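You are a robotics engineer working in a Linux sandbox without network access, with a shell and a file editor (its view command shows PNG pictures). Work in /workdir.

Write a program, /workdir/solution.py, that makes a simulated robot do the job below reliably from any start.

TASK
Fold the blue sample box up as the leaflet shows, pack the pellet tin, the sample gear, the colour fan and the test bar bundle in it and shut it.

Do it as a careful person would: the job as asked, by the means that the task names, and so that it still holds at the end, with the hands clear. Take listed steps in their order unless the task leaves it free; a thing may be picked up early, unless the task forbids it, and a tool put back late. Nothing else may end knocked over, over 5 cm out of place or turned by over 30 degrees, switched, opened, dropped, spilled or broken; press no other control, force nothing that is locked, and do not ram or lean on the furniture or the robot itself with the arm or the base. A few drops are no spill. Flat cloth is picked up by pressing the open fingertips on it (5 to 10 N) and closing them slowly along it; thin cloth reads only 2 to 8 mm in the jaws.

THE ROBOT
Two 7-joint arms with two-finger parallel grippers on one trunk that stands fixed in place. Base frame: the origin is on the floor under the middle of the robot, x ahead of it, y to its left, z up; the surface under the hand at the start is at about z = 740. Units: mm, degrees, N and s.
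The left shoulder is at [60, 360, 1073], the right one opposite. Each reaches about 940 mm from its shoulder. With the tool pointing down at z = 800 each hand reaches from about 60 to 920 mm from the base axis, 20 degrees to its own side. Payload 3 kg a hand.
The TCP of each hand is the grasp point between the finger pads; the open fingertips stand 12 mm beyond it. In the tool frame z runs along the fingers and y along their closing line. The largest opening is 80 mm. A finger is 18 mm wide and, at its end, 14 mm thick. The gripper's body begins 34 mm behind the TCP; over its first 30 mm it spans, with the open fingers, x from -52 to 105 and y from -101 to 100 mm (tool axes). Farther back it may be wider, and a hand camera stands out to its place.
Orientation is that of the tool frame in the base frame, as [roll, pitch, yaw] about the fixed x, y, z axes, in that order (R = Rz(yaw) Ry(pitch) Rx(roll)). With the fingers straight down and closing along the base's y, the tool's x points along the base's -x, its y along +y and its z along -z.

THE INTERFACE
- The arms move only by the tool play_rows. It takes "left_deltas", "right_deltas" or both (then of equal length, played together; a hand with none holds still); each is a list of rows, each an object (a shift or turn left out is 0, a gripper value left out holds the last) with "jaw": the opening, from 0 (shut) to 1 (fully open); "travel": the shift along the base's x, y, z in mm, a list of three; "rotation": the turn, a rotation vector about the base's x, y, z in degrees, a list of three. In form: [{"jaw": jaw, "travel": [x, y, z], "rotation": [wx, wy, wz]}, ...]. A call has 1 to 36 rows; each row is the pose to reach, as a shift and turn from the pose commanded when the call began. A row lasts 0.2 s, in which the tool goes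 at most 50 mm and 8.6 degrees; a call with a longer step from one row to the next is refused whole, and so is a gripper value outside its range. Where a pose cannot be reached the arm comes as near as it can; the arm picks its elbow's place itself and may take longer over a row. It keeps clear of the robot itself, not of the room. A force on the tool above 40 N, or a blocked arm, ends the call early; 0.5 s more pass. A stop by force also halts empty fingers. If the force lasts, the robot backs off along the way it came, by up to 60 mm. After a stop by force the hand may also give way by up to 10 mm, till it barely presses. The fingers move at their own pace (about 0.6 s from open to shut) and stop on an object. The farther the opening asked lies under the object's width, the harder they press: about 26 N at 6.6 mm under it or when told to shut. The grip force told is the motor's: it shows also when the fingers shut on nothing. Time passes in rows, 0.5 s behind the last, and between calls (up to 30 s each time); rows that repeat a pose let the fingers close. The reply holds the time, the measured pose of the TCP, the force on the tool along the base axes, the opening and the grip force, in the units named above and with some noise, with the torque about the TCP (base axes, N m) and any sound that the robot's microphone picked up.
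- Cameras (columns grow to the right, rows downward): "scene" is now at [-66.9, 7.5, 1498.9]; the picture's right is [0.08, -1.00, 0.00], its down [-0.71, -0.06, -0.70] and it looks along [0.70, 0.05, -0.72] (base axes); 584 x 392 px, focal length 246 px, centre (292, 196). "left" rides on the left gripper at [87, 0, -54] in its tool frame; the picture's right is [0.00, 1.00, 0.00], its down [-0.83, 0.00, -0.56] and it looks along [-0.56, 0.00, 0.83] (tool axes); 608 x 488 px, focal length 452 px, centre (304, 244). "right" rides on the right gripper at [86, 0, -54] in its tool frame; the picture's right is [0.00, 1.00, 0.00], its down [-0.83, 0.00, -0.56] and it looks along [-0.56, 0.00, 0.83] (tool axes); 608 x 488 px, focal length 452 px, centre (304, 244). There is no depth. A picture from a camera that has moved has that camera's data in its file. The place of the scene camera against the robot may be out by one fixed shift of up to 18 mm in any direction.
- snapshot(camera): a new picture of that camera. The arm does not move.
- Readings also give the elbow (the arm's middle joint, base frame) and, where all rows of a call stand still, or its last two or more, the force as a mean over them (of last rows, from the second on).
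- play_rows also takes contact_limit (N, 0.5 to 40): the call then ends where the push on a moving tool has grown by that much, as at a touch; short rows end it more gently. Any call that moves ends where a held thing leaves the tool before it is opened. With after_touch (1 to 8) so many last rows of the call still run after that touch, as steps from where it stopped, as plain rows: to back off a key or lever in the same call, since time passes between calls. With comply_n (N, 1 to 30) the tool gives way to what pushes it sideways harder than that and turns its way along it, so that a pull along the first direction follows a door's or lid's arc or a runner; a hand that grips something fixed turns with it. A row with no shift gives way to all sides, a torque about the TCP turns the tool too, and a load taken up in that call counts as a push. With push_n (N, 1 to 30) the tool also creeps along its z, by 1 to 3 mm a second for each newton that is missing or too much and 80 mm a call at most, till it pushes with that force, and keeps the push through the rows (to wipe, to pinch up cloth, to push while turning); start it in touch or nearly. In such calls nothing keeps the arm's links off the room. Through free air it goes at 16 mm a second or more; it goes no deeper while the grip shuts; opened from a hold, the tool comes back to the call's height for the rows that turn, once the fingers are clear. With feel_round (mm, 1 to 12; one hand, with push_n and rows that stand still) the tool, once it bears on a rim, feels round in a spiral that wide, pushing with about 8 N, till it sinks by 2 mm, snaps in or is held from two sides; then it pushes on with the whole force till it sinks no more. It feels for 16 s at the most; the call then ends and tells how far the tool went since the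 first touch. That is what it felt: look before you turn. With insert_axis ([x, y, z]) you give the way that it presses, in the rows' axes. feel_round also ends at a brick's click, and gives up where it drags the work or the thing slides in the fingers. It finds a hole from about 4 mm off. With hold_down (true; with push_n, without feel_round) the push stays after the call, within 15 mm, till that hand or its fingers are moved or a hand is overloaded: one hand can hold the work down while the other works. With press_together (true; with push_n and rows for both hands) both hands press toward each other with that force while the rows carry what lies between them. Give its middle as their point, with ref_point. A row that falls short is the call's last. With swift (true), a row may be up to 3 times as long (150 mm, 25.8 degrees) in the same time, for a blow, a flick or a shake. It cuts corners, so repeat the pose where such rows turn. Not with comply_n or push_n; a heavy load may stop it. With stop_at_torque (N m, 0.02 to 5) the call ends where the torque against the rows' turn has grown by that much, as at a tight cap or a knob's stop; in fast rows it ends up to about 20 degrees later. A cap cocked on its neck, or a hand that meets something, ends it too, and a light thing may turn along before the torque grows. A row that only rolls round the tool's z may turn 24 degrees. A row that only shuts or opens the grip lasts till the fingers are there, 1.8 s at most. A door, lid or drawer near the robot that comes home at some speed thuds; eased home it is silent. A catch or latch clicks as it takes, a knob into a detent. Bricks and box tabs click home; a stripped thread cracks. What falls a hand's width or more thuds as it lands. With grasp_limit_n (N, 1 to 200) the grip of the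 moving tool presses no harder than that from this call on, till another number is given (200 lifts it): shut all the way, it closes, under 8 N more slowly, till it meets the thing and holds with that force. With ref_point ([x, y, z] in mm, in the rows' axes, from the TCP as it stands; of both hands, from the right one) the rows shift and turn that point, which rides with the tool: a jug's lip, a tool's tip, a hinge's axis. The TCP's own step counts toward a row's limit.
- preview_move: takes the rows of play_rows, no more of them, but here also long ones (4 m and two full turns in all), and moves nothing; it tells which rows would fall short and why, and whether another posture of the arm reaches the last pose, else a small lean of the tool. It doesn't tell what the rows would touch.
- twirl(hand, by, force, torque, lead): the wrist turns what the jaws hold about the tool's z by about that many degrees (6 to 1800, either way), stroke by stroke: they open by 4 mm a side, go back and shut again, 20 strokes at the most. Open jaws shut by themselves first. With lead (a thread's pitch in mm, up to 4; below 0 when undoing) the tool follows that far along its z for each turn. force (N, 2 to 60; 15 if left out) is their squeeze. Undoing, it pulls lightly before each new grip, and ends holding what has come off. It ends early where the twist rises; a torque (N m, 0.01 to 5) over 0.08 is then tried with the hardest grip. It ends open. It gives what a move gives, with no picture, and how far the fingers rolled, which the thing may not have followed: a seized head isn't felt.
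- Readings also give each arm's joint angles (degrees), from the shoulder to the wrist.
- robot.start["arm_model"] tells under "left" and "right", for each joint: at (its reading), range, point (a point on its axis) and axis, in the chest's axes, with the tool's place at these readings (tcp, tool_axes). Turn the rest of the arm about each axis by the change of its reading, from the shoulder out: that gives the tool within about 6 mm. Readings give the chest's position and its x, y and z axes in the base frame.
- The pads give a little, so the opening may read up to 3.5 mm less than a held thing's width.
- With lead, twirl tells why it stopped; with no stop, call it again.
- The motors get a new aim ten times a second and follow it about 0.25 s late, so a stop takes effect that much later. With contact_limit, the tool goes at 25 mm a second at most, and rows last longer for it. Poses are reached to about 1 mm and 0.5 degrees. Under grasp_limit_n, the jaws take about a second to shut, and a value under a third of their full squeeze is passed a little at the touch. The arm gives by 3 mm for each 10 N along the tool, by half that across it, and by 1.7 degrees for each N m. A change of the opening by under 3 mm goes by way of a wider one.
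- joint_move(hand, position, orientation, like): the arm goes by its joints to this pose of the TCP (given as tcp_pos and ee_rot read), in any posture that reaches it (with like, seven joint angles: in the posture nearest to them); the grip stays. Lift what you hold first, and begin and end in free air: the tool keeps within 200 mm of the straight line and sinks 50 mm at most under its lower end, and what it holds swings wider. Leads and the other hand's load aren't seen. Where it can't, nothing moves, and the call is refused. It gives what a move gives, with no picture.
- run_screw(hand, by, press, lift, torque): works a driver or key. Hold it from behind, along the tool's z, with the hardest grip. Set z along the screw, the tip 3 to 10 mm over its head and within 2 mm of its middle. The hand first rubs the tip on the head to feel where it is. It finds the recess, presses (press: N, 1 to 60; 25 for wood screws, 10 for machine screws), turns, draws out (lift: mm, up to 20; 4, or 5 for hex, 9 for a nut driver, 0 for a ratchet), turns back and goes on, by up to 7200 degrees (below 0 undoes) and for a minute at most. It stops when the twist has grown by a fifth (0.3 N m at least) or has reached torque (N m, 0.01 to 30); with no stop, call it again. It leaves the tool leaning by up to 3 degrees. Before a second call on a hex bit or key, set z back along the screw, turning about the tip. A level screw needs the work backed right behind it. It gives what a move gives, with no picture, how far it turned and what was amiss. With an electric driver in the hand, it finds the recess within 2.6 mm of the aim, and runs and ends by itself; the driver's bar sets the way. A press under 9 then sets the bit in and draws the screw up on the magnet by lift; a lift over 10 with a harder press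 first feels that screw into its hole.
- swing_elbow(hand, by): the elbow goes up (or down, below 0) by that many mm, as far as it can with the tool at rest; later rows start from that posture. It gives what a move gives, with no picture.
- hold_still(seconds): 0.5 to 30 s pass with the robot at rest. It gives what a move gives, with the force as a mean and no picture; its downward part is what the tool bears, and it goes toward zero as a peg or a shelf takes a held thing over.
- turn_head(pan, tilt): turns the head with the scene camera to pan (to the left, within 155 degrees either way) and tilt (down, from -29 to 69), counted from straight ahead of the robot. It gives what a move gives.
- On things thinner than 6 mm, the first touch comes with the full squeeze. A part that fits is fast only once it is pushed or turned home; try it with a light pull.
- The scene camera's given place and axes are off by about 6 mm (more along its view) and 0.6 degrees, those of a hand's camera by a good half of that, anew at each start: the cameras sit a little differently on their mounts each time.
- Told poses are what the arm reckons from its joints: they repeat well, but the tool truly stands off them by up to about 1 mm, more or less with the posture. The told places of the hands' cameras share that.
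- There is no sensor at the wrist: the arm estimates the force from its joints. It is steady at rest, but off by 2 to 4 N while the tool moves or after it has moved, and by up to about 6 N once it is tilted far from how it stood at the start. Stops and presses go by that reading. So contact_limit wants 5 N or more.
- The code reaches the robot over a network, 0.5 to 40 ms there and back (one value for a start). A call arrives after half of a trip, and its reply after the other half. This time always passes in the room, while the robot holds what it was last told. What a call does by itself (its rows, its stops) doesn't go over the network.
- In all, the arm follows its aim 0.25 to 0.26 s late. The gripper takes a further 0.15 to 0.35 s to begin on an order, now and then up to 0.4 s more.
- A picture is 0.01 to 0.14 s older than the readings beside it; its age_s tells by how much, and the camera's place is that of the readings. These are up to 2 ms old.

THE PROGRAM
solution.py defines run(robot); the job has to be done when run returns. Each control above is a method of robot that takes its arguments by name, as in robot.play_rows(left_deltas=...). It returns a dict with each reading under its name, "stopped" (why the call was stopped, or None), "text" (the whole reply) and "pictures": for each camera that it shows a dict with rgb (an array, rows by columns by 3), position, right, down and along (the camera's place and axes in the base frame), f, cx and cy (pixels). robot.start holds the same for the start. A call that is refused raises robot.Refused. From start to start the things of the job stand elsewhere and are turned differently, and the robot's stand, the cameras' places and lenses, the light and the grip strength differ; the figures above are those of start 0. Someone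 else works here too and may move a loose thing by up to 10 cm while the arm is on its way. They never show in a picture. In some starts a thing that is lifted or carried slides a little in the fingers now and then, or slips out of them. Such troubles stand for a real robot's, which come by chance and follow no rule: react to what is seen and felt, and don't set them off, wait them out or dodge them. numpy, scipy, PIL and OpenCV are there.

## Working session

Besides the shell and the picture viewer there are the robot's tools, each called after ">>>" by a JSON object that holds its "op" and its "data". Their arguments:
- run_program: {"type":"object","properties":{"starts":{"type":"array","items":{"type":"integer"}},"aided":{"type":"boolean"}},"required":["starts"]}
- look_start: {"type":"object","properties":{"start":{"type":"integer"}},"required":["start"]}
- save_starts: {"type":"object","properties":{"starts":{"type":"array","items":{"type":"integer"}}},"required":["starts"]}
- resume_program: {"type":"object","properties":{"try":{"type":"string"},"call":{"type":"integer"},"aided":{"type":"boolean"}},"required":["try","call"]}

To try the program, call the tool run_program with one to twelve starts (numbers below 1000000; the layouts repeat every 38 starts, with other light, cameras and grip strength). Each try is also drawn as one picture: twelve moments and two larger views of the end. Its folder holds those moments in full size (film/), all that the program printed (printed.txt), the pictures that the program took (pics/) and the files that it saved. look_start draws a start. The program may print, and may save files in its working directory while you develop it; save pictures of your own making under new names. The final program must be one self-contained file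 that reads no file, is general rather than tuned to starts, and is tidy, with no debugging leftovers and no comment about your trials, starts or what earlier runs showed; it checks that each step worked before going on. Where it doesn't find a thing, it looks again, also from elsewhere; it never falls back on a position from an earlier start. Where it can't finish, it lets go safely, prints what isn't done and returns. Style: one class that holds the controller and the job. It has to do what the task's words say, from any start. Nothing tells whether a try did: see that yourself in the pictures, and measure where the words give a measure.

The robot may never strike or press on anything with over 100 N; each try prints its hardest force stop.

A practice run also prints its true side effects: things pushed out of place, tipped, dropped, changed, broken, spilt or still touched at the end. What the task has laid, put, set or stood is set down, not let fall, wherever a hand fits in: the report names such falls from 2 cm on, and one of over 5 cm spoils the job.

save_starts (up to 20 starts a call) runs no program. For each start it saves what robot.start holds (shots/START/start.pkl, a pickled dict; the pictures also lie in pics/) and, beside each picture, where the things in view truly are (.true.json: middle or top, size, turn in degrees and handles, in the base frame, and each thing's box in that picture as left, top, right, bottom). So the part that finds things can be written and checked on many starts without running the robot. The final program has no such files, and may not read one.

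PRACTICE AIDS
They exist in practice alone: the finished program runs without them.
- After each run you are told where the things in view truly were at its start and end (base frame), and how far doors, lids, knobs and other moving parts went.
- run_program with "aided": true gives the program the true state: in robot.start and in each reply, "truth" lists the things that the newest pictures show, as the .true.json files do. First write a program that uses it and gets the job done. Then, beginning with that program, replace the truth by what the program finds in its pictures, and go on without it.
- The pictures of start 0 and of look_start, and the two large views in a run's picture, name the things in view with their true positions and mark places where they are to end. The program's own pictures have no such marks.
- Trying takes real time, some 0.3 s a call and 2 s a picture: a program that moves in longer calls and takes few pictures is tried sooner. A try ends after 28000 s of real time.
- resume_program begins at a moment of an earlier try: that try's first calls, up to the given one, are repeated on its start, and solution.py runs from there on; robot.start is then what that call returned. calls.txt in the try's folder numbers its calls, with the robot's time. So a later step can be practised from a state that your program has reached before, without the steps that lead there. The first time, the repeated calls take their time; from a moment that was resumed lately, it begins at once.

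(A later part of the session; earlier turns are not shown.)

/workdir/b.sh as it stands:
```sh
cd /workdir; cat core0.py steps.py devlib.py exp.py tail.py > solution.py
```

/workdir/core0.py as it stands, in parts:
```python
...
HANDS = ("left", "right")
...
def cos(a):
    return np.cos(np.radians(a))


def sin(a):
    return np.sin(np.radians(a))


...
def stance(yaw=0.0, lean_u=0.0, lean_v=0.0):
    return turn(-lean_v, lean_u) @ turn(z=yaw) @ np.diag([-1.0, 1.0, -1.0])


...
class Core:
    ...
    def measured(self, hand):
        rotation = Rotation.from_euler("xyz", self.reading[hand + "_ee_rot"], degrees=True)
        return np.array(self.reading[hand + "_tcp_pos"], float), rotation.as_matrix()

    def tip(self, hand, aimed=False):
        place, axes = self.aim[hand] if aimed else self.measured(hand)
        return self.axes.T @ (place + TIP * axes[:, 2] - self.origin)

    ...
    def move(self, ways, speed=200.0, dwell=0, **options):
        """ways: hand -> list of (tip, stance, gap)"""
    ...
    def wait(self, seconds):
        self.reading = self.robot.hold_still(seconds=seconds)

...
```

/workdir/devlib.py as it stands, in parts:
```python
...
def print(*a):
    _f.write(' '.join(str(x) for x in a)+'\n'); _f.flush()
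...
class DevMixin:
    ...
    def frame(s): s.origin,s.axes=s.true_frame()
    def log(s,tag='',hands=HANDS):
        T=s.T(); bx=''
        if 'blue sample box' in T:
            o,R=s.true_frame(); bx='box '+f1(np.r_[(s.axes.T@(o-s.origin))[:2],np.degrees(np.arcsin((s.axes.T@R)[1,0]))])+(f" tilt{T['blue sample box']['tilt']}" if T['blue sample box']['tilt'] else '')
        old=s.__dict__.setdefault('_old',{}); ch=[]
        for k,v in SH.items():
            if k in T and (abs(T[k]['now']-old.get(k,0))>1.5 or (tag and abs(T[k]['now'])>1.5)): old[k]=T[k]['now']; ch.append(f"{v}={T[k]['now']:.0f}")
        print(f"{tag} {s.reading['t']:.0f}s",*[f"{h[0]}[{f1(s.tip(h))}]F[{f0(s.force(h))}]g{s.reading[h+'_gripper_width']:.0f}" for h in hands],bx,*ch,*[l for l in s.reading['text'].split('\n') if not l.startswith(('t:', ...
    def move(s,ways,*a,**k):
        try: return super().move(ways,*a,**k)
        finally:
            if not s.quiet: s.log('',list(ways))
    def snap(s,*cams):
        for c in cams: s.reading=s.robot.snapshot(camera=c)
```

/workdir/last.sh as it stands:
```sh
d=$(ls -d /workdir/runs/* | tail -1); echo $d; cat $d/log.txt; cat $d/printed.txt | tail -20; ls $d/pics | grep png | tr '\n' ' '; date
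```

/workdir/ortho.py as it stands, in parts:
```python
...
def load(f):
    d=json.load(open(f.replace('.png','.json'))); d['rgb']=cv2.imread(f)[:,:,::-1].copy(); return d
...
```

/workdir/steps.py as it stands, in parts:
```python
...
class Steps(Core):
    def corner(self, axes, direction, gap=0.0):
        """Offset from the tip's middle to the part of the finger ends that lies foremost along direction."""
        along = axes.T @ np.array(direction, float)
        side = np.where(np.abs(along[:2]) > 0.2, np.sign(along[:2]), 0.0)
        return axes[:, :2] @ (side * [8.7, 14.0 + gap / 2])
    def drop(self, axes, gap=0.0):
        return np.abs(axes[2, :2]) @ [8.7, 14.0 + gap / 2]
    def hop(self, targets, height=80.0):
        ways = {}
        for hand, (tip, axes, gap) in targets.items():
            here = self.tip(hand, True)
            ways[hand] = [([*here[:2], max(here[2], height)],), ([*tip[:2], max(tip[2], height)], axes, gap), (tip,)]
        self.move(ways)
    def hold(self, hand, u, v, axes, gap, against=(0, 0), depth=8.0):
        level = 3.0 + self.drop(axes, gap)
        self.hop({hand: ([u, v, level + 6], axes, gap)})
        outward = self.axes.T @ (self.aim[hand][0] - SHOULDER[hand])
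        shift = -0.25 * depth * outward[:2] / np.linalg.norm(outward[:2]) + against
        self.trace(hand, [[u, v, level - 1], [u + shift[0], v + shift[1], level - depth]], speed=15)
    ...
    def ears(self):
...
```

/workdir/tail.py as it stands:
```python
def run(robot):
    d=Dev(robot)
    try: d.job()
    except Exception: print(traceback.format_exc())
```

View /workdir/runs/011_start12/film.png

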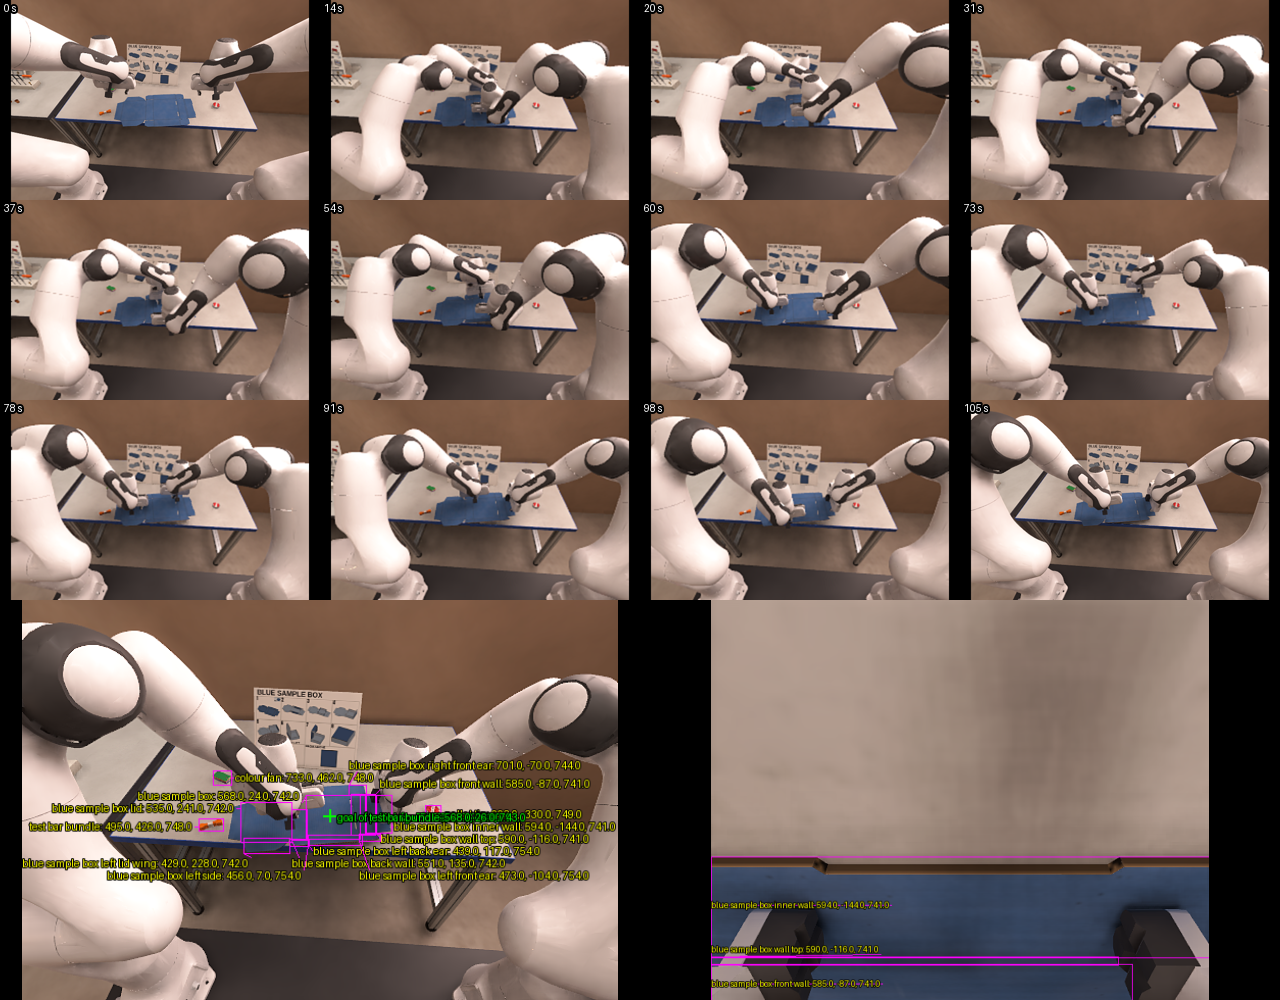

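```bash
cd /workdir && cat > exp.py <<'EOF'
class Dev(DevMixin,Steps):
    def pair(s, hinge, v, width, angle, seconds, gap=30, load=6):
        sides={"left":1,"right":-1}
        def at(hand,u,z,lean=0):
            side=sides[hand]
            axes = stance(0, side * lean, side*lean*.5)
            return np.array([side * (hinge + u), v + side * 15, z]) - s.corner(axes, (-side, 0, 0)), axes, gap
        def both(pts,**k): s.move({h:[at(h,*p) for p in pts] for h in HANDS},**k)
        s.hop({h:at(h,width+4,6) for h in HANDS})
        both([(width+4,-1.5)],speed=12)
        both([(width-load,-2)],speed=12)
        r=width-load
        for aa in ((5,10),(15,20),(25,30),(35,40)):
            both([(r*cos(a),r*sin(a)-1) for a in aa],speed=25)
        both([(width * cos(a) + 1.5, width * sin(a) - 11) for a in (50, 60, 75)],speed=40)
        r=width-9
        both([(r * cos(a) + 1.5 * sin(a), 1.5 + r * sin(a) - 1.5 * cos(a), min(15, a - 85)) for a in np.linspace(90, angle, 6)],speed=40)
        s.wait(seconds); s.log('held')
        both([(-8,r,15),(25,r,5),(25,80,0)],speed=80)
    def job(s):
        s.frame()
        s.pair(91.5,0,51.5,132,8); s.log('SIDES'); s.snap('left','right')
        s.ears(); s.log('EARS'); s.snap('left','right')
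EOF
./b.sh
```

```text
(no output)
```

>>> {"op": "run_program", "data": {"starts": [12], "aided": true}}

```text
start 12: the program ran to its end; ended at 76 s after 37 calls; force stops 0; side effects: sb box inner is still touched; picture: runs/012_start12/film.png
truly, at the start (base frame, mm): blue sample box middle [558.0, 20.0, 741.0], turned 7.0 degrees; pellet tin middle [603.0, -330.0, 749.0], turned -19.0 degrees; blue sample box inside top [558.0, 22.0, 743.0], turned 7.0 degrees; sample gear middle [857.0, -206.0, 748.0], turned -154.0 degrees; colour fan middle [733.0, 462.0, 748.0], turned 65.0 degrees; test bar bundle middle [495.0, 426.0, 748.0], turned -66.0 degrees; blue sample box left lid wing middle [425.0, 228.0, 741.0], turned to 0.0 degrees (shut 90.0, open 0.0); blue sample box left front ear middle [456.0, -105.0, 741.0], turned to -0.0 degrees (shut 90.0, open 0.0); blue sample box inner wall middle [579.0, -148.0, 741.0], turned to -0.0 degrees (shut 90.0, open 0.0); blue sample box lid middle [532.0, 238.0, 741.0], turned to 0.0 degrees (shut 90.0, open 0.0); blue sample box lid flap middle [520.0, 340.0, 741.0], turned to 0.0 degrees (shut 90.0, open 0.0); blue sample box wall top middle [575.0, -120.0, 741.0], turned to -0.0 degrees (shut 90.0, open 0.0); blue sample box front wall middle [572.0, -91.0, 741.0], turned to -0.0 degrees (shut 90.0, open 0.0); blue sample box left back ear middle [429.0, 117.0, 741.0], turned to 0.0 degrees (shut 90.0, open 0.0); blue sample box back wall middle [545.0, 132.0, 741.0], turned to -0.0 degrees (shut 90.0, open 0.0); blue sample box right lid wing middle [637.0, 254.0, 741.0], turned to 0.0 degrees (shut 90.0, open 0.0)
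truly, at the end (base frame, mm): blue sample box middle [563.0, 21.0, 742.0], turned 8.0 degrees; pellet tin middle [603.0, -330.0, 749.0], turned -19.0 degrees; blue sample box inside top [563.0, 22.0, 743.0], turned 8.0 degrees; sample gear middle [857.0, -206.0, 748.0], turned -154.0 degrees; colour fan middle [733.0, 462.0, 748.0], turned 65.0 degrees; test bar bundle middle [495.0, 426.0, 748.0], turned -66.0 degrees; blue sample box inner wall middle [587.0, -147.0, 741.0], turned to 0.1 degrees (shut 90.0, open 0.0); blue sample box wall top middle [583.0, -119.0, 741.0], turned to -0.1 degrees (shut 90.0, open 0.0); blue sample box front wall middle [579.0, -91.0, 741.0], turned to -0.0 degrees (shut 90.0, open 0.0); blue sample box left back ear middle [480.0, 99.0, 773.0], turned to 77.6 degrees (shut 90.0, open 0.0); blue sample box back wall middle [547.0, 132.0, 742.0], turned to 0.0 degrees (shut 90.0, open 0.0); blue sample box right front ear middle [643.0, -58.0, 772.0], turned to 78.7 degrees (shut 90.0, open 0.0); blue sample box left front ear middle [506.0, -77.0, 774.0], turned to 78.6 degrees (shut 90.0, open 0.0); blue sample box left lid wing middle [426.0, 226.0, 742.0], turned to 0.3 degrees (shut 90.0, open 0.0); blue sample box left side middle [466.0, 7.0, 766.0], turned to 75.0 degrees (shut 90.0, open 0.0); blue sample box lid middle [533.0, 238.0, 742.0], turned to -0.0 degrees (shut 90.0, open 0.0)
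truly, parts that move: blue sample box left lid wing turns from 90 (shut) to 0 (open) degrees: 0 at the start, 0 to 0.3 on the way, 0.3 at the end; blue sample box left front ear turns from 90 (shut) to 0 (open) degrees: -0 at the start, -0 to 139.8 on the way, 78.6 at the end; blue sample box inner wall turns from 90 (shut) to 0 (open) degrees: -0 at the start, -0 to 0.1 on the way, 0.1 at the end; blue sample box lid turns from 90 (shut) to 0 (open) degrees: 0 at the start, 0 to 0 on the way, -0 at the end; blue sample box lid flap turns from 90 (shut) to 0 (open) degrees: 0 at the start, 0 to 0.1 on the way, 0.1 at the end; blue sample box wall top turns from 90 (shut) to 0 (open) degrees: -0 at the start, -0.1 to -0 on the way, -0.1 at the end; blue sample box front wall turns from 90 (shut) to 0 (open) degrees: -0 at the start, -0 to 0.1 on the way, -0 at the end; blue sample box left back ear turns from 90 (shut) to 0 (open) degrees: 0 at the start, 0 to 140 on the way, 77.6 at the end
```

```bash
cd /workdir && ./last.sh
```

```text
/workdir/runs/012_start12
 3s l[155.3,15.4,5.4]F[-1,1,2]g30 r[-155.6,-14.7,6.1]F[-0,-1,0]g30 box -0.2,-0.0,0.0
 5s l[155.6,15.2,0.2]F[-3,1,4]g30 r[-156.0,-15.0,-1.6]F[1,-1,0]g30 box -0.2,-0.0,0.0
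 6s l[151.2,17.1,0.3]F[13,0,-1]g30 r[-151.1,-14.2,-1.7]F[-14,-1,4]g30 box 0.4,1.8,0.5
 7s l[150.7,17.7,8.3]F[14,1,-1]g30 r[-151.2,-15.1,4.2]F[-14,-1,-1]g30 box 0.0,1.3,0.7
 8s l[150.8,17.8,17.1]F[17,1,-1]g30 r[-151.2,-15.3,11.4]F[-19,0,-2]g30 box 0.1,1.7,0.8 tilt1 BW=-2
 9s l[150.4,19.0,26.0]F[25,2,1]g30 r[-151.0,-15.6,17.5]F[-25,-0,-1]g30 box -0.0,2.0,1.1 tilt2 LS=3
 10s l[141.0,17.2,32.9]F[13,3,6]g30 r[-140.9,-14.6,28.6]F[-14,1,5]g30 box 1.2,1.7,0.7 LS=36 RS=39 BW=0
 12s l[120.8,16.5,47.9]F[9,5,15]g30 r[-117.1,-14.1,40.9]F[-7,1,8]g30 box 0.3,1.7,0.8 LS=72 RS=64
 14s l[73.0,14.7,34.8]F[-1,1,7]g30 r[-72.2,-14.6,33.9]F[-2,-1,4]g30 box 4.6,-0.4,1.0 LS=128 RS=135
held 22s l[72.9,14.7,34.1]F[-1,1,8]g30 r[-72.2,-14.6,33.7]F[-3,-0,4]g30 box 4.6,-0.4,1.0 LS=128 RS=136 RFE=-2 RBE=-3
 24s l[125.1,15.0,80.4]F[-2,0,-1]g30 r[-125.6,-15.3,80.2]F[1,0,-0]g30 box 4.8,-0.4,1.1 LS=75 RS=80
SIDES 24s l[125.1,15.0,80.4]F[-2,0,-1]g30 r[-125.6,-15.3,80.2]F[1,0,-0]g30 box 4.8,-0.4,1.1 LS=75 RS=80
 27s l[-0.1,215.2,79.6]F[-3,1,0]g80 r[-119.9,-129.9,80.6]F[-0,-0,-0]g0 box -0.0,-0.1,0.0
 28s l[-0.1,215.5,9.5]F[-1,0,1]g80 box -0.0,-0.0,-0.0
 30s l[-0.5,215.4,2.9]F[-5,1,20]g80 box -0.0,-0.0,-0.0
 31s r[-123.6,-109.7,33.6]F[0,-0,-0]g0 box -0.0,-0.0,-0.0
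 35s r[-58.8,-61.1,32.9]F[0,0,1]g0 box 0.0,-0.1,-0.0 LS=77 LFE=140
 40s r[-64.2,-121.0,78.7]F[-0,1,-0]g0 box 0.0,-0.1,-0.0 LFE=79
 43s r[122.7,-109.7,33.4]F[0,-0,1]g0 box 0.0,-0.1,-0.0
 46s r[57.9,-61.0,32.6]F[-1,-1,1]g0 box 0.0,-0.1,-0.0 RS=83 RFE=142
 50s r[63.7,-121.2,77.6]F[-1,1,0]g0 box 0.0,-0.1,-0.0 RS=80 RFE=79
 54s l[119.8,129.7,80.1]F[-2,1,-0]g0 r[-0.0,-172.2,79.9]F[-0,0,1]g80 box -0.1,0.7,0.0 LS=75
 56s r[0.0,-171.9,10.4]F[-0,-1,-1]g80 box -0.1,0.7,0.0
 57s r[-0.1,-171.9,5.0]F[-2,1,19]g80 box -0.1,0.7,0.0
 59s l[123.1,109.5,33.4]F[-2,-0,1]g0 box -0.1,0.7,0.0
 62s l[57.8,61.6,33.4]F[-3,1,-0]g0 box -0.1,0.7,0.0 RS=83 RBE=143
 66s l[64.3,121.4,77.5]F[-3,0,-1]g0 box -0.0,0.7,0.0 RS=80 RBE=79
 68s l[-123.2,109.7,33.2]F[-0,0,2]g0 box -0.1,0.8,0.0
 71s l[-58.0,61.8,34.0]F[-2,1,-1]g0 box 0.0,0.7,0.0 LS=78 LBE=140
 76s l[-64.5,122.0,78.4]F[-2,1,-2]g0 box 0.0,0.7,0.0 LS=75 LBE=78
EARS 76s l[-64.5,122.0,78.4]F[-2,1,-2]g0 r[0.0,-172.0,4.9]F[-2,-0,22]g80 box 0.0,0.7,0.0 LS=75 LFE=79 RFE=79 LBE=78 RBE=79
000_left.png 000_right.png 000_scene.png 015_left.png 016_right.png 047_left.png 048_right.png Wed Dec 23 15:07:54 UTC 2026
```

```bash
cd /workdir && tail -5 runs/012_start12/calls.txt && cp exp.py exp_pair.py && cat > exp.py <<'EOF'
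class Dev(DevMixin,Steps):
    def front(s):
        U=50
        def at(d,z,gap,lean=0,lu=0):
            axes=stance(0,lu,-lean)
            return np.array([U,-86.5+d,z])-axes[:,1]*(14+gap/2), axes, gap
        def run(pts,**k): s.move({'right':[at(*p) for p in pts]},**k)
        s.hop({'right':at(-112.5,6,0)})
        s.hold('left',-25,40,stance(0,10,10),0,(0,-1))
        run([(-112.5,-1.5,0),(-105,-2,0)],speed=12)
        r=105
        for aa in ((4,8),(15,22),(30,40),(50,60)):
            run([(-r*cos(a),r*sin(a)-1,0) for a in aa],speed=40)
        run([(-30,94,0),(-12,92,44)],speed=50)
        run([(0,92,44,5)],speed=50)
        for b in (20,40,60,75):
            run([(1+38*sin(b),56+38*cos(b),44,10)],speed=40)
        run([(47,58,44,10)],speed=40)
        run([(48,46,44,10)],speed=40)
        run([(47,34,38,5)],speed=30)
        s.snap('left')
        run([(40,24,28,0,5)],speed=20)
        run([(32,18,20,0,5)],speed=20)
        run([(26,18,14,0,5)],speed=20,dwell=2)
        run([(20.4,18,6,0,5)],speed=20,dwell=3)
        s.log('PINCH')
        s.snap('left')
        run([(29.4,18,24,0,5)],dwell=3)
        run([(29.4,80,24,0,5)])
    def job(s):
        s.frame()
        s.front(); s.log('FRONT'); s.snap('left','right')
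EOF
./b.sh
```

```text
33 71.3 s play_rows
34 73.9 s hold_still
35 75.8 s play_rows
36 75.8 s snapshot
37 75.8 s snapshot
```

>>> {"op": "resume_program", "data": {"try": "012_start12", "call": 37, "aided": true}}

```text
start 12: the program ran to its end; ended at 86 s after 5 calls; force stops 1, the hardest at 40 N; side effects: sb box is still touched; picture: runs/013_start12/film.png
truly, at the start (base frame, mm): blue sample box middle [558.0, 20.0, 741.0], turned 7.0 degrees; pellet tin middle [603.0, -330.0, 749.0], turned -19.0 degrees; blue sample box inside top [558.0, 22.0, 743.0], turned 7.0 degrees; sample gear middle [857.0, -206.0, 748.0], turned -154.0 degrees; colour fan middle [733.0, 462.0, 748.0], turned 65.0 degrees; test bar bundle middle [495.0, 426.0, 748.0], turned -66.0 degrees; blue sample box left lid wing middle [425.0, 228.0, 741.0], turned to 0.0 degrees (shut 90.0, open 0.0); blue sample box left front ear middle [456.0, -105.0, 741.0], turned to -0.0 degrees (shut 90.0, open 0.0); blue sample box inner wall middle [579.0, -148.0, 741.0], turned to -0.0 degrees (shut 90.0, open 0.0); blue sample box lid middle [532.0, 238.0, 741.0], turned to 0.0 degrees (shut 90.0, open 0.0); blue sample box lid flap middle [520.0, 340.0, 741.0], turned to 0.0 degrees (shut 90.0, open 0.0); blue sample box wall top middle [575.0, -120.0, 741.0], turned to -0.0 degrees (shut 90.0, open 0.0); blue sample box front wall middle [572.0, -91.0, 741.0], turned to -0.0 degrees (shut 90.0, open 0.0); blue sample box left back ear middle [429.0, 117.0, 741.0], turned to 0.0 degrees (shut 90.0, open 0.0); blue sample box back wall middle [545.0, 132.0, 741.0], turned to -0.0 degrees (shut 90.0, open 0.0); blue sample box right lid wing middle [637.0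, 254.0, 741.0], turned to 0.0 degrees (shut 90.0, open 0.0)
truly, at the end (base frame, mm): blue sample box middle [563.0, 23.0, 741.0], turned 8.0 degrees; pellet tin middle [603.0, -330.0, 749.0], turned -19.0 degrees; blue sample box inside top [563.0, 24.0, 743.0], turned 8.0 degrees; colour fan middle [733.0, 462.0, 748.0], turned 65.0 degrees; test bar bundle middle [495.0, 426.0, 748.0], turned -66.0 degrees; blue sample box inner wall middle [587.0, -145.0, 742.0], turned to -0.1 degrees (shut 90.0, open 0.0); blue sample box left back ear middle [480.0, 101.0, 773.0], turned to 77.4 degrees (shut 90.0, open 0.0); blue sample box back wall middle [547.0, 134.0, 742.0], turned to 0.2 degrees (shut 90.0, open 0.0); blue sample box left side middle [466.0, 9.0, 766.0], turned to 75.0 degrees (shut 90.0, open 0.0); blue sample box wall top middle [583.0, -117.0, 742.0], turned to -0.1 degrees (shut 90.0, open 0.0); blue sample box right back ear middle [618.0, 120.0, 772.0], turned to 78.8 degrees (shut 90.0, open 0.0); blue sample box front wall middle [579.0, -89.0, 742.0], turned to 0.1 degrees (shut 90.0, open 0.0); blue sample box right side middle [658.0, 36.0, 767.0], turned to 79.8 degrees (shut 90.0, open 0.0); blue sample box right front ear middle [643.0, -56.0, 772.0], turned to 78.6 degrees (shut 90.0, open 0.0); blue sample box left front ear middle [506.0, -76.0, 774.0], turned to 78.6 degrees (shut 90.0, open 0.0); blue sample box lid middle [532.0, 240.0, 742.0], turned to -0.2 degrees (shut 90.0, open 0.0)
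truly, parts that move: blue sample box left lid wing turns from 90 (shut) to 0 (open) degrees: 0 at the start, 0 to 0.3 on the way, 0.3 at the end; blue sample box left front ear turns from 90 (shut) to 0 (open) degrees: -0 at the start, -0 to 139.8 on the way, 78.6 at the end; blue sample box inner wall turns from 90 (shut) to 0 (open) degrees: -0 at the start, -0.1 to 0.1 on the way, -0.1 at the end; blue sample box lid turns from 90 (shut) to 0 (open) degrees: 0 at the start, -0.2 to 0 on the way, -0.2 at the end; blue sample box lid flap turns from 90 (shut) to 0 (open) degrees: 0 at the start, 0 to 0.1 on the way, 0.1 at the end; blue sample box wall top turns from 90 (shut) to 0 (open) degrees: -0 at the start, -0.1 to -0 on the way, -0.1 at the end; blue sample box front wall turns from 90 (shut) to 0 (open) degrees: -0 at the start, -0 to 0.1 on the way, 0.1 at the end; blue sample box left back ear turns from 90 (shut) to 0 (open) degrees: 0 at the start, 0 to 140 on the way, 77.4 at the end
```

```bash
cd /workdir && ./last.sh
```

```text
/workdir/runs/013_start12
 80s r[48.2,-213.5,0.5]F[-2,0,5]g0 box -0.4,-0.7,-0.0 LS=75 LFE=79 RFE=79 LBE=78 RBE=79
 82s l[-24.9,39.5,12.7]F[-1,0,0]g0 box -0.5,-0.7,-0.0 RS=80
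 83s l[-24.6,39.7,4.6]F[-2,1,13]g0 box -0.5,-0.7,-0.0
 85s r[48.3,-213.4,0.5]F[-14,-16,27]g0 box -0.5,-0.7,-0.0
 86s r[50.2,-212.2,0.4]F[2,-2,2]g0 box -0.1,2.0,0.1 stopped in row 3 (right hand): the force on the tool passed its limit at 40 N (the readings are from after the stop); the commanded pose is now the measured one
Traceback (most recent call last):
  File "solution.py", line 265, in run
    try: d.job()
         ~~~~~^^
  File "solution.py", line 262, in job
    s.front(); s.log('FRONT'); s.snap('left','right')
    ~~~~~~~^^
  File "solution.py", line 243, in front
    run([(-r*cos(a),r*sin(a)-1,0) for a in aa],speed=40)
    ~~~^^^^^^^^^^^^^^^^^^^^^^^^^^^^^^^^^^^^^^^^^^^^^^^^^
  File "solution.py", line 237, in run
    def run(pts,**k): s.move({'right':[at(*p) for p in pts]},**k)
                      ~~~~~~^^^^^^^^^^^^^^^^^^^^^^^^^^^^^^^^^^^^^
  File "solution.py", line 226, in move
    try: return super().move(ways,*a,**k)
                ~~~~~~~~~~~~^^^^^^^^^^^^^
  File "solution.py", line 81, in move
    raise Trouble(self.reading["stopped"])
<run_path>.Trouble: stopped in row 3 (right hand): the force on the tool passed its limit at 40 N (the readings are from after the stop); the commanded pose is now the measured one

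049_right.png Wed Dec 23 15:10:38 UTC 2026
```

```bash
cd /workdir && cp exp.py exp_front.py && cat > exp.py <<'EOF'
import pickle
class Dev(DevMixin,Steps):
    quiet=True
    def job(s):
        D=[]
        def rec():
            for h in HANDS:
                D.append(dict(h=h,aim=s.aim[h],meas=s.measured(h),q=s.reading[h+'_joint angles'],F=s.reading[h+'_force'],T=s.reading[h+'_wrist_torque']))
            pickle.dump(D,open('D.pkl','wb'))
        for l,r,L,R in (((620,420),(520,-260),stance(),stance()),((720,170),(730,-170),stance(-60,0,15),stance(60,-10,0))):
            P={'left':np.array([*l,s.drop(L)]),'right':np.array([*r,s.drop(R)])}
            s.hop({'left':(P['left']+[0,0,5],L,0),'right':(P['right']+[0,0,5],R,0)})
            for d in ((0,0,3),(0,0,-2),(0,0,-4),(1.5,0,-4),(-1.5,0,-4),(-3,0,-6),(-1.5,2,-5),(-1.5,-2,-5),(0,0,-2),(0,0,3)):
                s.move({h:[(P[h]+d,)] for h in HANDS},speed=10,dwell=3); rec(); s.log(str(d))
EOF
./b.sh
```

```text
(no output)
```

>>> {"op": "run_program", "data": {"starts": [12], "aided": true}}

```text
start 12: the program ran to its end; ended at 8 s after 5 calls; force stops 1, the hardest at 40 N; side effects: none; picture: runs/014_start12/film.png
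truly, at the start (base frame, mm): blue sample box middle [558.0, 20.0, 741.0], turned 7.0 degrees; pellet tin middle [603.0, -330.0, 749.0], turned -19.0 degrees; blue sample box inside top [558.0, 22.0, 743.0], turned 7.0 degrees; sample gear middle [857.0, -206.0, 748.0], turned -154.0 degrees; colour fan middle [733.0, 462.0, 748.0], turned 65.0 degrees; test bar bundle middle [495.0, 426.0, 748.0], turned -66.0 degrees; blue sample box left lid wing middle [425.0, 228.0, 741.0], turned to 0.0 degrees (shut 90.0, open 0.0); blue sample box left front ear middle [456.0, -105.0, 741.0], turned to -0.0 degrees (shut 90.0, open 0.0); blue sample box inner wall middle [579.0, -148.0, 741.0], turned to -0.0 degrees (shut 90.0, open 0.0); blue sample box lid middle [532.0, 238.0, 741.0], turned to 0.0 degrees (shut 90.0, open 0.0); blue sample box lid flap middle [520.0, 340.0, 741.0], turned to 0.0 degrees (shut 90.0, open 0.0); blue sample box wall top middle [575.0, -120.0, 741.0], turned to -0.0 degrees (shut 90.0, open 0.0); blue sample box front wall middle [572.0, -91.0, 741.0], turned to -0.0 degrees (shut 90.0, open 0.0); blue sample box left back ear middle [429.0, 117.0, 741.0], turned to 0.0 degrees (shut 90.0, open 0.0); blue sample box back wall middle [545.0, 132.0, 741.0], turned to -0.0 degrees (shut 90.0, open 0.0); blue sample box right lid wing middle [637.0, 254.0, 741.0], turned to 0.0 degrees (shut 90.0, open 0.0)
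truly, at the end (base frame, mm): blue sample box middle [558.0, 20.0, 741.0], turned 7.0 degrees; blue sample box inside top [558.0, 22.0, 743.0], turned 7.0 degrees; sample gear middle [857.0, -206.0, 748.0], turned -154.0 degrees; colour fan middle [733.0, 462.0, 748.0], turned 65.0 degrees; test bar bundle middle [495.0, 426.0, 748.0], turned -66.0 degrees; blue sample box inner wall middle [579.0, -148.0, 741.0], turned to -0.0 degrees (shut 90.0, open 0.0); blue sample box lid flap middle [520.0, 340.0, 741.0], turned to 0.0 degrees (shut 90.0, open 0.0); blue sample box wall top middle [575.0, -120.0, 741.0], turned to -0.0 degrees (shut 90.0, open 0.0); blue sample box right lid wing middle [637.0, 254.0, 741.0], turned to 0.0 degrees (shut 90.0, open 0.0); blue sample box left front ear middle [456.0, -105.0, 741.0], turned to -0.0 degrees (shut 90.0, open 0.0); blue sample box front wall middle [572.0, -91.0, 741.0], turned to -0.0 degrees (shut 90.0, open 0.0); blue sample box lid middle [532.0, 238.0, 741.0], turned to 0.0 degrees (shut 90.0, open 0.0); blue sample box right front ear middle [688.0, -77.0, 741.0], turned to -0.0 degrees (shut 90.0, open 0.0); blue sample box left lid wing middle [425.0, 228.0, 741.0], turned to 0.0 degrees (shut 90.0, open 0.0); blue sample box right back ear middle [661.0, 145.0, 741.0], turned to 0.0 degrees (shut 90.0, open 0.0); blue sample box left side middle [442.0, 6.0, 741.0], turned to 0.0 degrees (shut 90.0, open 0.0)
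truly, parts that move: blue sample box left lid wing turns from 90 (shut) to 0 (open) degrees: 0 at the start, 0 to 0 on the way, 0 at the end; blue sample box left front ear turns from 90 (shut) to 0 (open) degrees: -0 at the start, -0 to -0 on the way, -0 at the end; blue sample box inner wall turns from 90 (shut) to 0 (open) degrees: -0 at the start, -0 to -0 on the way, -0 at the end; blue sample box lid turns from 90 (shut) to 0 (open) degrees: 0 at the start, 0 to 0 on the way, 0 at the end; blue sample box lid flap turns from 90 (shut) to 0 (open) degrees: 0 at the start, 0 to 0 on the way, 0 at the end; blue sample box wall top turns from 90 (shut) to 0 (open) degrees: -0 at the start, -0 to -0 on the way, -0 at the end; blue sample box front wall turns from 90 (shut) to 0 (open) degrees: -0 at the start, -0 to -0 on the way, -0 at the end; blue sample box left back ear turns from 90 (shut) to 0 (open) degrees: 0 at the start, 0 to 0 on the way, 0 at the end
```

```bash
cd /workdir && ./last.sh
```

```text
/workdir/runs/014_start12
(0, 0, 3) 4s l[619.9,419.7,3.2]F[-1,0,1]g0 r[519.6,-260.2,3.3]F[0,-0,1]g0 box 558.4,20.0,6.9
(0, 0, -2) 6s l[619.8,419.6,0.1]F[-3,0,5]g0 r[519.9,-260.3,0.5]F[-0,-1,5]g0 box 558.4,20.0,6.9
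(0, 0, -4) 7s l[619.8,419.6,0.1]F[-4,0,9]g0 r[519.9,-260.3,0.5]F[-1,-1,10]g0 box 558.4,20.0,6.9
Traceback (most recent call last):
  File "solution.py", line 247, in run
    try: d.job()
         ~~~~~^^
  File "solution.py", line 244, in job
    s.move({h:[(P[h]+d,)] for h in HANDS},speed=10,dwell=3); rec(); s.log(str(d))
    ~~~~~~^^^^^^^^^^^^^^^^^^^^^^^^^^^^^^^^^^^^^^^^^^^^^^^^^
  File "solution.py", line 226, in move
    try: return super().move(ways,*a,**k)
                ~~~~~~~~~~~~^^^^^^^^^^^^^
  File "solution.py", line 81, in move
    raise Trouble(self.reading["stopped"])
<run_path>.Trouble: stopped in row 4 (left hand): the force on the tool passed its limit at 40 N (the readings are from after the stop); the commanded pose is now the measured one

000_left.png 000_right.png 000_scene.png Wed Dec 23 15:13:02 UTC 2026
```

```bash
cd /workdir
python3 - <<'EOF'
s=open('exp_front.py').read()
s=s.replace("""        s.hop({'right':at(-112.5,6,0)})
""","""        s.hop({'right':at(-112.5,12,0)})
""")
s=s.replace("""        run([(-112.5,-1.5,0),(-105,-2,0)],speed=12)
""","""        run([(-112.5,4,0)],speed=40)
        run([(-112.5,-1.5,0)],speed=12,dwell=1)
        low=s.tip('right')[2]+0.5
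        run([(-112.5,low+.3,0),(-112.5,low+.3,0),(-110,low,0),(-105,low,0)],speed=12)
""").replace("r*sin(a)-1,0)","r*sin(a)+low-a/30,0)")
open('exp.py','w').write(s)
EOF
./b.sh
```

```text
(no output)
```

>>> {"op": "resume_program", "data": {"try": "012_start12", "call": 37, "aided": true}}

```text
start 12: the program ran to its end; ended at 88 s after 6 calls; force stops 1, the hardest at 40 N; side effects: sb box is still touched; picture: runs/015_start12/film.png
truly, at the start (base frame, mm): blue sample box middle [558.0, 20.0, 741.0], turned 7.0 degrees; pellet tin middle [603.0, -330.0, 749.0], turned -19.0 degrees; blue sample box inside top [558.0, 22.0, 743.0], turned 7.0 degrees; sample gear middle [857.0, -206.0, 748.0], turned -154.0 degrees; colour fan middle [733.0, 462.0, 748.0], turned 65.0 degrees; test bar bundle middle [495.0, 426.0, 748.0], turned -66.0 degrees; blue sample box left lid wing middle [425.0, 228.0, 741.0], turned to 0.0 degrees (shut 90.0, open 0.0); blue sample box left front ear middle [456.0, -105.0, 741.0], turned to -0.0 degrees (shut 90.0, open 0.0); blue sample box inner wall middle [579.0, -148.0, 741.0], turned to -0.0 degrees (shut 90.0, open 0.0); blue sample box lid middle [532.0, 238.0, 741.0], turned to 0.0 degrees (shut 90.0, open 0.0); blue sample box lid flap middle [520.0, 340.0, 741.0], turned to 0.0 degrees (shut 90.0, open 0.0); blue sample box wall top middle [575.0, -120.0, 741.0], turned to -0.0 degrees (shut 90.0, open 0.0); blue sample box front wall middle [572.0, -91.0, 741.0], turned to -0.0 degrees (shut 90.0, open 0.0); blue sample box left back ear middle [429.0, 117.0, 741.0], turned to 0.0 degrees (shut 90.0, open 0.0); blue sample box back wall middle [545.0, 132.0, 741.0], turned to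 -0.0 degrees (shut 90.0, open 0.0); blue sample box right lid wing middle [637.0, 254.0, 741.0], turned to 0.0 degrees (shut 90.0, open 0.0)
truly, at the end (base frame, mm): blue sample box middle [564.0, 22.0, 741.0], turned 8.0 degrees; pellet tin middle [603.0, -330.0, 749.0], turned -19.0 degrees; blue sample box inside top [564.0, 24.0, 743.0], turned 8.0 degrees; colour fan middle [733.0, 462.0, 748.0], turned 65.0 degrees; test bar bundle middle [495.0, 426.0, 748.0], turned -66.0 degrees; blue sample box inner wall middle [588.0, -146.0, 742.0], turned to 0.1 degrees (shut 90.0, open 0.0); blue sample box left back ear middle [481.0, 100.0, 773.0], turned to 77.5 degrees (shut 90.0, open 0.0); blue sample box back wall middle [548.0, 133.0, 741.0], turned to 0.0 degrees (shut 90.0, open 0.0); blue sample box wall top middle [584.0, -118.0, 742.0], turned to 0.0 degrees (shut 90.0, open 0.0); blue sample box left side middle [467.0, 8.0, 766.0], turned to 75.0 degrees (shut 90.0, open 0.0); blue sample box front wall middle [580.0, -89.0, 742.0], turned to 0.3 degrees (shut 90.0, open 0.0); blue sample box right side middle [659.0, 36.0, 767.0], turned to 79.8 degrees (shut 90.0, open 0.0); blue sample box right front ear middle [644.0, -56.0, 772.0], turned to 78.6 degrees (shut 90.0, open 0.0); blue sample box left front ear middle [507.0, -76.0, 774.0], turned to 78.6 degrees (shut 90.0, open 0.0); blue sample box lid middle [532.0, 239.0, 741.0], turned to -0.0 degrees (shut 90.0, open 0.0); blue sample box left lid wing middle [426.0, 227.0, 742.0], turned to 0.3 degrees (shut 90.0, open 0.0)
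truly, parts that move: blue sample box left lid wing turns from 90 (shut) to 0 (open) degrees: 0 at the start, 0 to 0.3 on the way, 0.3 at the end; blue sample box left front ear turns from 90 (shut) to 0 (open) degrees: -0 at the start, -0 to 78.6 on the way, 78.6 at the end; blue sample box inner wall turns from 90 (shut) to 0 (open) degrees: -0 at the start, -0 to 0.1 on the way, 0.1 at the end; blue sample box lid turns from 90 (shut) to 0 (open) degrees: 0 at the start, 0 to 0 on the way, -0 at the end; blue sample box lid flap turns from 90 (shut) to 0 (open) degrees: 0 at the start, 0 to 0 on the way, 0 at the end; blue sample box wall top turns from 90 (shut) to 0 (open) degrees: -0 at the start, -0.1 to -0 on the way, 0 at the end; blue sample box front wall turns from 90 (shut) to 0 (open) degrees: -0 at the start, -0 to 0.3 on the way, 0.3 at the end; blue sample box left back ear turns from 90 (shut) to 0 (open) degrees: 0 at the start, 0 to 77.6 on the way, 77.5 at the end
```

```bash
cd /workdir && ./last.sh
```

```text
/workdir/runs/015_start12
 80s r[47.9,-212.8,3.8]F[-1,0,0]g0 box -0.4,-0.7,-0.0 LS=75 LFE=79 RFE=79 LBE=78
 82s l[-24.6,39.6,12.8]F[-1,1,-0]g0 box -0.5,-0.7,-0.0 RS=80
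 83s l[-24.6,39.8,4.6]F[-2,2,14]g0 box -0.1,-0.7,-0.0
 84s r[47.8,-213.0,0.5]F[-4,-1,12]g0 box -0.1,-0.7,-0.0
 85s r[47.8,-213.0,0.5]F[-10,-2,22]g0 box -0.1,-0.7,-0.0
 88s r[48.9,-211.7,0.5]F[0,0,1]g0 box 0.5,1.0,0.3 stopped in row 8 (right hand): the force on the tool passed its limit at 40 N (the readings are from after the stop); the commanded pose is now the measured one
Traceback (most recent call last):
  File "solution.py", line 268, in run
    try: d.job()
         ~~~~~^^
  File "solution.py", line 265, in job
    s.front(); s.log('FRONT'); s.snap('left','right')
    ~~~~~~~^^
  File "solution.py", line 243, in front
    run([(-112.5,low+.3,0),(-112.5,low+.3,0),(-110,low,0),(-105,low,0)],speed=12)
    ~~~^^^^^^^^^^^^^^^^^^^^^^^^^^^^^^^^^^^^^^^^^^^^^^^^^^^^^^^^^^^^^^^^^^^^^^^^^^
  File "solution.py", line 237, in run
    def run(pts,**k): s.move({'right':[at(*p) for p in pts]},**k)
                      ~~~~~~^^^^^^^^^^^^^^^^^^^^^^^^^^^^^^^^^^^^^
  File "solution.py", line 226, in move
    try: return super().move(ways,*a,**k)
                ~~~~~~~~~~~~^^^^^^^^^^^^^
  File "solution.py", line 81, in move
    raise Trouble(self.reading["stopped"])
<run_path>.Trouble: stopped in row 8 (right hand): the force on the tool passed its limit at 40 N (the readings are from after the stop); the commanded pose is now the measured one

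050_right.png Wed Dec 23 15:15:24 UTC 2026
```

```bash
cd /workdir && python3 - <<'EOF'
s=open('devlib.py').read()
s=s.replace("""        finally:
            if not s.quiet""","""        finally:
            s.keep()
            if not s.quiet""")
s+='''    def keep(s):
        import pickle
        K=s.__dict__.setdefault('_kept',[])
        K.append((s.reading['t'],np.r_[s.reading['left_tcp_pos'],s.reading['right_tcp_pos']],pickle.dumps({k:v for k,v in s.__dict__.items() if k not in('robot','reading') and k[0]!='_'})))
        pickle.dump(K,open('state.pkl','wb'))
    def resume(s):
        import pickle,glob
        if s.reading['t']<1: return
        P=np.r_[s.reading['left_tcp_pos'],s.reading['right_tcp_pos']]
        for f in sorted(glob.glob('/workdir/runs/*/state.pkl'))[::-1]:
            for t,p,st in pickle.load(open(f,'rb'))[::-1]:
                if abs(t-s.reading['t'])<1.5 and np.abs(p-P).max()<1.5:
                    s.__dict__.update(pickle.loads(st)); print('state from',f,t); return
        print('no state: resync')
        s.move({h:[(s.tip(h,True)+[0,0,12],)] for h in HANDS},dwell=2)
        for h in HANDS: s.aim[h]=s.measured(h)
'''
open('devlib.py','w').write(s)
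open('tail.py','w').write('''def run(robot):
    d=Dev(robot)
    try: d.resume(); d.job()
    except Exception: print(traceback.format_exc()[-700:])
''')
EOF
./b.sh
```

```text
(no output)
```

>>> {"op": "resume_program", "data": {"try": "012_start12", "call": 37, "aided": true}}

```text
start 12: the program ran to its end; ended at 104 s after 20 calls; force stops 1, the hardest at 45 N; side effects: sb box is still touched; sb box inner is still touched; picture: runs/016_start12/film.png
truly, at the start (base frame, mm): blue sample box middle [558.0, 20.0, 741.0], turned 7.0 degrees; pellet tin middle [603.0, -330.0, 749.0], turned -19.0 degrees; blue sample box inside top [558.0, 22.0, 743.0], turned 7.0 degrees; sample gear middle [857.0, -206.0, 748.0], turned -154.0 degrees; colour fan middle [733.0, 462.0, 748.0], turned 65.0 degrees; test bar bundle middle [495.0, 426.0, 748.0], turned -66.0 degrees; blue sample box left lid wing middle [425.0, 228.0, 741.0], turned to 0.0 degrees (shut 90.0, open 0.0); blue sample box left front ear middle [456.0, -105.0, 741.0], turned to -0.0 degrees (shut 90.0, open 0.0); blue sample box inner wall middle [579.0, -148.0, 741.0], turned to -0.0 degrees (shut 90.0, open 0.0); blue sample box lid middle [532.0, 238.0, 741.0], turned to 0.0 degrees (shut 90.0, open 0.0); blue sample box lid flap middle [520.0, 340.0, 741.0], turned to 0.0 degrees (shut 90.0, open 0.0); blue sample box wall top middle [575.0, -120.0, 741.0], turned to -0.0 degrees (shut 90.0, open 0.0); blue sample box front wall middle [572.0, -91.0, 741.0], turned to -0.0 degrees (shut 90.0, open 0.0); blue sample box left back ear middle [429.0, 117.0, 741.0], turned to 0.0 degrees (shut 90.0, open 0.0); blue sample box back wall middle [545.0, 132.0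, 741.0], turned to -0.0 degrees (shut 90.0, open 0.0); blue sample box right lid wing middle [637.0, 254.0, 741.0], turned to 0.0 degrees (shut 90.0, open 0.0)
truly, at the end (base frame, mm): blue sample box middle [564.0, 21.0, 741.0], turned 8.0 degrees; pellet tin middle [603.0, -330.0, 749.0], turned -19.0 degrees; blue sample box inside top [564.0, 22.0, 743.0], turned 8.0 degrees; colour fan middle [733.0, 462.0, 748.0], turned 65.0 degrees; test bar bundle middle [495.0, 426.0, 748.0], turned -66.0 degrees; blue sample box inner wall middle [573.0, -41.0, 798.0], turned to 17.1 degrees (shut 90.0, open 0.0); blue sample box wall top middle [577.0, -69.0, 793.0], turned to 73.9 degrees (shut 90.0, open 0.0); blue sample box left back ear middle [484.0, 99.0, 771.0], turned to 77.5 degrees (shut 90.0, open 0.0); blue sample box front wall middle [577.0, -69.0, 767.0], turned to 81.9 degrees (shut 90.0, open 0.0); blue sample box back wall middle [548.0, 132.0, 741.0], turned to 0.0 degrees (shut 90.0, open 0.0); blue sample box left side middle [470.0, 7.0, 767.0], turned to 82.1 degrees (shut 90.0, open 0.0); blue sample box right side middle [657.0, 34.0, 767.0], turned to 83.6 degrees (shut 90.0, open 0.0); blue sample box lid middle [532.0, 238.0, 742.0], turned to -0.0 degrees (shut 90.0, open 0.0); blue sample box left lid wing middle [426.0, 226.0, 742.0], turned to 0.3 degrees (shut 90.0, open 0.0); blue sample box right lid wing middle [638.0, 256.0, 742.0], turned to 0.1 degrees (shut 90.0, open 0.0); blue sample box lid flap middle [518.0, 339.0, 742.0], turned to 0.1 degrees (shut 90.0, open 0.0)
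truly, parts that move: blue sample box left lid wing turns from 90 (shut) to 0 (open) degrees: 0 at the start, 0 to 0.3 on the way, 0.3 at the end; blue sample box left front ear turns from 90 (shut) to 0 (open) degrees: -0 at the start, -0 to 109.6 on the way, 109 at the end; blue sample box inner wall turns from 90 (shut) to 0 (open) degrees: -0 at the start, -0 to 22.7 on the way, 17.1 at the end; blue sample box lid turns from 90 (shut) to 0 (open) degrees: 0 at the start, -0.1 to 0 on the way, -0 at the end; blue sample box lid flap turns from 90 (shut) to 0 (open) degrees: 0 at the start, 0 to 0.1 on the way, 0.1 at the end; blue sample box wall top turns from 90 (shut) to 0 (open) degrees: -0 at the start, -0.1 to 73.9 on the way, 73.9 at the end; blue sample box front wall turns from 90 (shut) to 0 (open) degrees: -0 at the start, -0 to 81.9 on the way, 81.9 at the end; blue sample box left back ear turns from 90 (shut) to 0 (open) degrees: 0 at the start, 0 to 77.6 on the way, 77.5 at the end
```

```bash
cd /workdir && ./last.sh
```

```text
/workdir/runs/016_start12
no state: resync
 77s l[482.9,131.3,90.6]F[-2,1,-1]g0 r[585.2,-150.4,8.2]F[0,-0,1]g80 box 562.9,20.2,8.0 LS=75 LFE=79 RFE=79 LBE=78
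 82s r[49.7,-213.8,12.4]F[-1,1,0]g0 box 0.0,0.0,0.0
 83s l[-24.5,39.7,12.0]F[-0,-0,0]g0 box 0.0,0.0,-0.0 RS=80
 85s l[-24.8,39.8,4.5]F[0,0,14]g0 box -0.1,0.0,-0.0
 86s r[49.6,-213.5,5.1]F[-0,0,1]g0 box -0.1,0.0,-0.0
 87s r[49.2,-213.3,0.5]F[1,0,2]g0 box -0.1,0.0,-0.0
 89s r[49.2,-208.2,1.7]F[1,-5,0]g0 box -0.1,0.0,-0.0
 90s r[49.7,-207.2,15.9]F[0,-3,0]g0 box -0.0,0.0,0.0 FW=5 WT=3 IW=2
 92s r[49.4,-200.2,40.6]F[0,-3,-1]g0 box -0.0,0.0,0.0 FW=13 WT=8 IW=7
 93s r[49.4,-182.8,68.9]F[1,-4,-0]g0 box -0.1,0.6,0.0 FW=27 WT=12 IW=11
 95s r[49.6,-155.2,92.5]F[-3,-4,2]g0 box 0.2,0.7,0.1 FW=45
 97s r[49.8,-135.5,94.6]F[0,-0,3]g44 box 0.2,0.7,0.1 FW=48 WT=48 IW=15
 98s r[49.9,-123.4,90.6]F[0,-2,2]g44 box 0.3,0.7,0.1 FW=52 WT=53
 99s r[49.7,-109.3,87.8]F[0,-2,4]g44 box 0.2,0.7,0.1 RS=78 RFE=81 FW=60 IW=13
 100s r[49.7,-97.6,81.0]F[0,-3,3]g44 box 0.2,0.7,0.1 LFE=80 FW=64 WT=63
 101s r[49.8,-88.3,72.3]F[0,-3,6]g44 box 0.2,0.7,0.1 LFE=87 RFE=83 FW=67 WT=70
 102s r[49.8,-82.7,66.2]F[-3,1,13]g44 box 0.2,0.7,0.1 LFE=94 RFE=89 FW=70 IW=19
 102s r[50.0,-73.9,59.0]F[-3,2,12]g44 box 0.3,0.7,0.1 LS=80 RS=81 LFE=106 RFE=101 FW=77 IW=23
 104s r[50.0,-71.8,57.8]F[-11,-1,33]g44 box 0.3,0.7,0.1 LFE=110 RFE=104 FW=79
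 104s r[51.4,-70.9,57.9]F[1,-1,4]g38 box 1.2,0.5,0.4 LS=82 RS=84 RFE=101 FW=82 WT=74 IW=17 stopped in row 2 (right hand): the force on the tool passed its limit at 45 N (the readings are from after the stop); the commanded pose is now the measured one
snap('left','right')
    ~~~~~~~^^
  File "solution.py", line 270, in front
    run([(47,34,38,5)],speed=30)
    ~~~^^^^^^^^^^^^^^^^^^^^^^^^^
  File "solution.py", line 254, in run
    def run(pts,**k): s.move({'right':[at(*p) for p in pts]},**k)
                      ~~~~~~^^^^^^^^^^^^^^^^^^^^^^^^^^^^^^^^^^^^^
  File "solution.py", line 226, in move
    try: return super().move(ways,*a,**k)
                ~~~~~~~~~~~~^^^^^^^^^^^^^
  File "solution.py", line 81, in move
    raise Trouble(self.reading["stopped"])
<run_path>.Trouble: stopped in row 2 (right hand): the force on the tool passed its limit at 45 N (the readings are from after the stop); the commanded pose is now the measured one

050_right.png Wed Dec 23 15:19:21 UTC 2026
```

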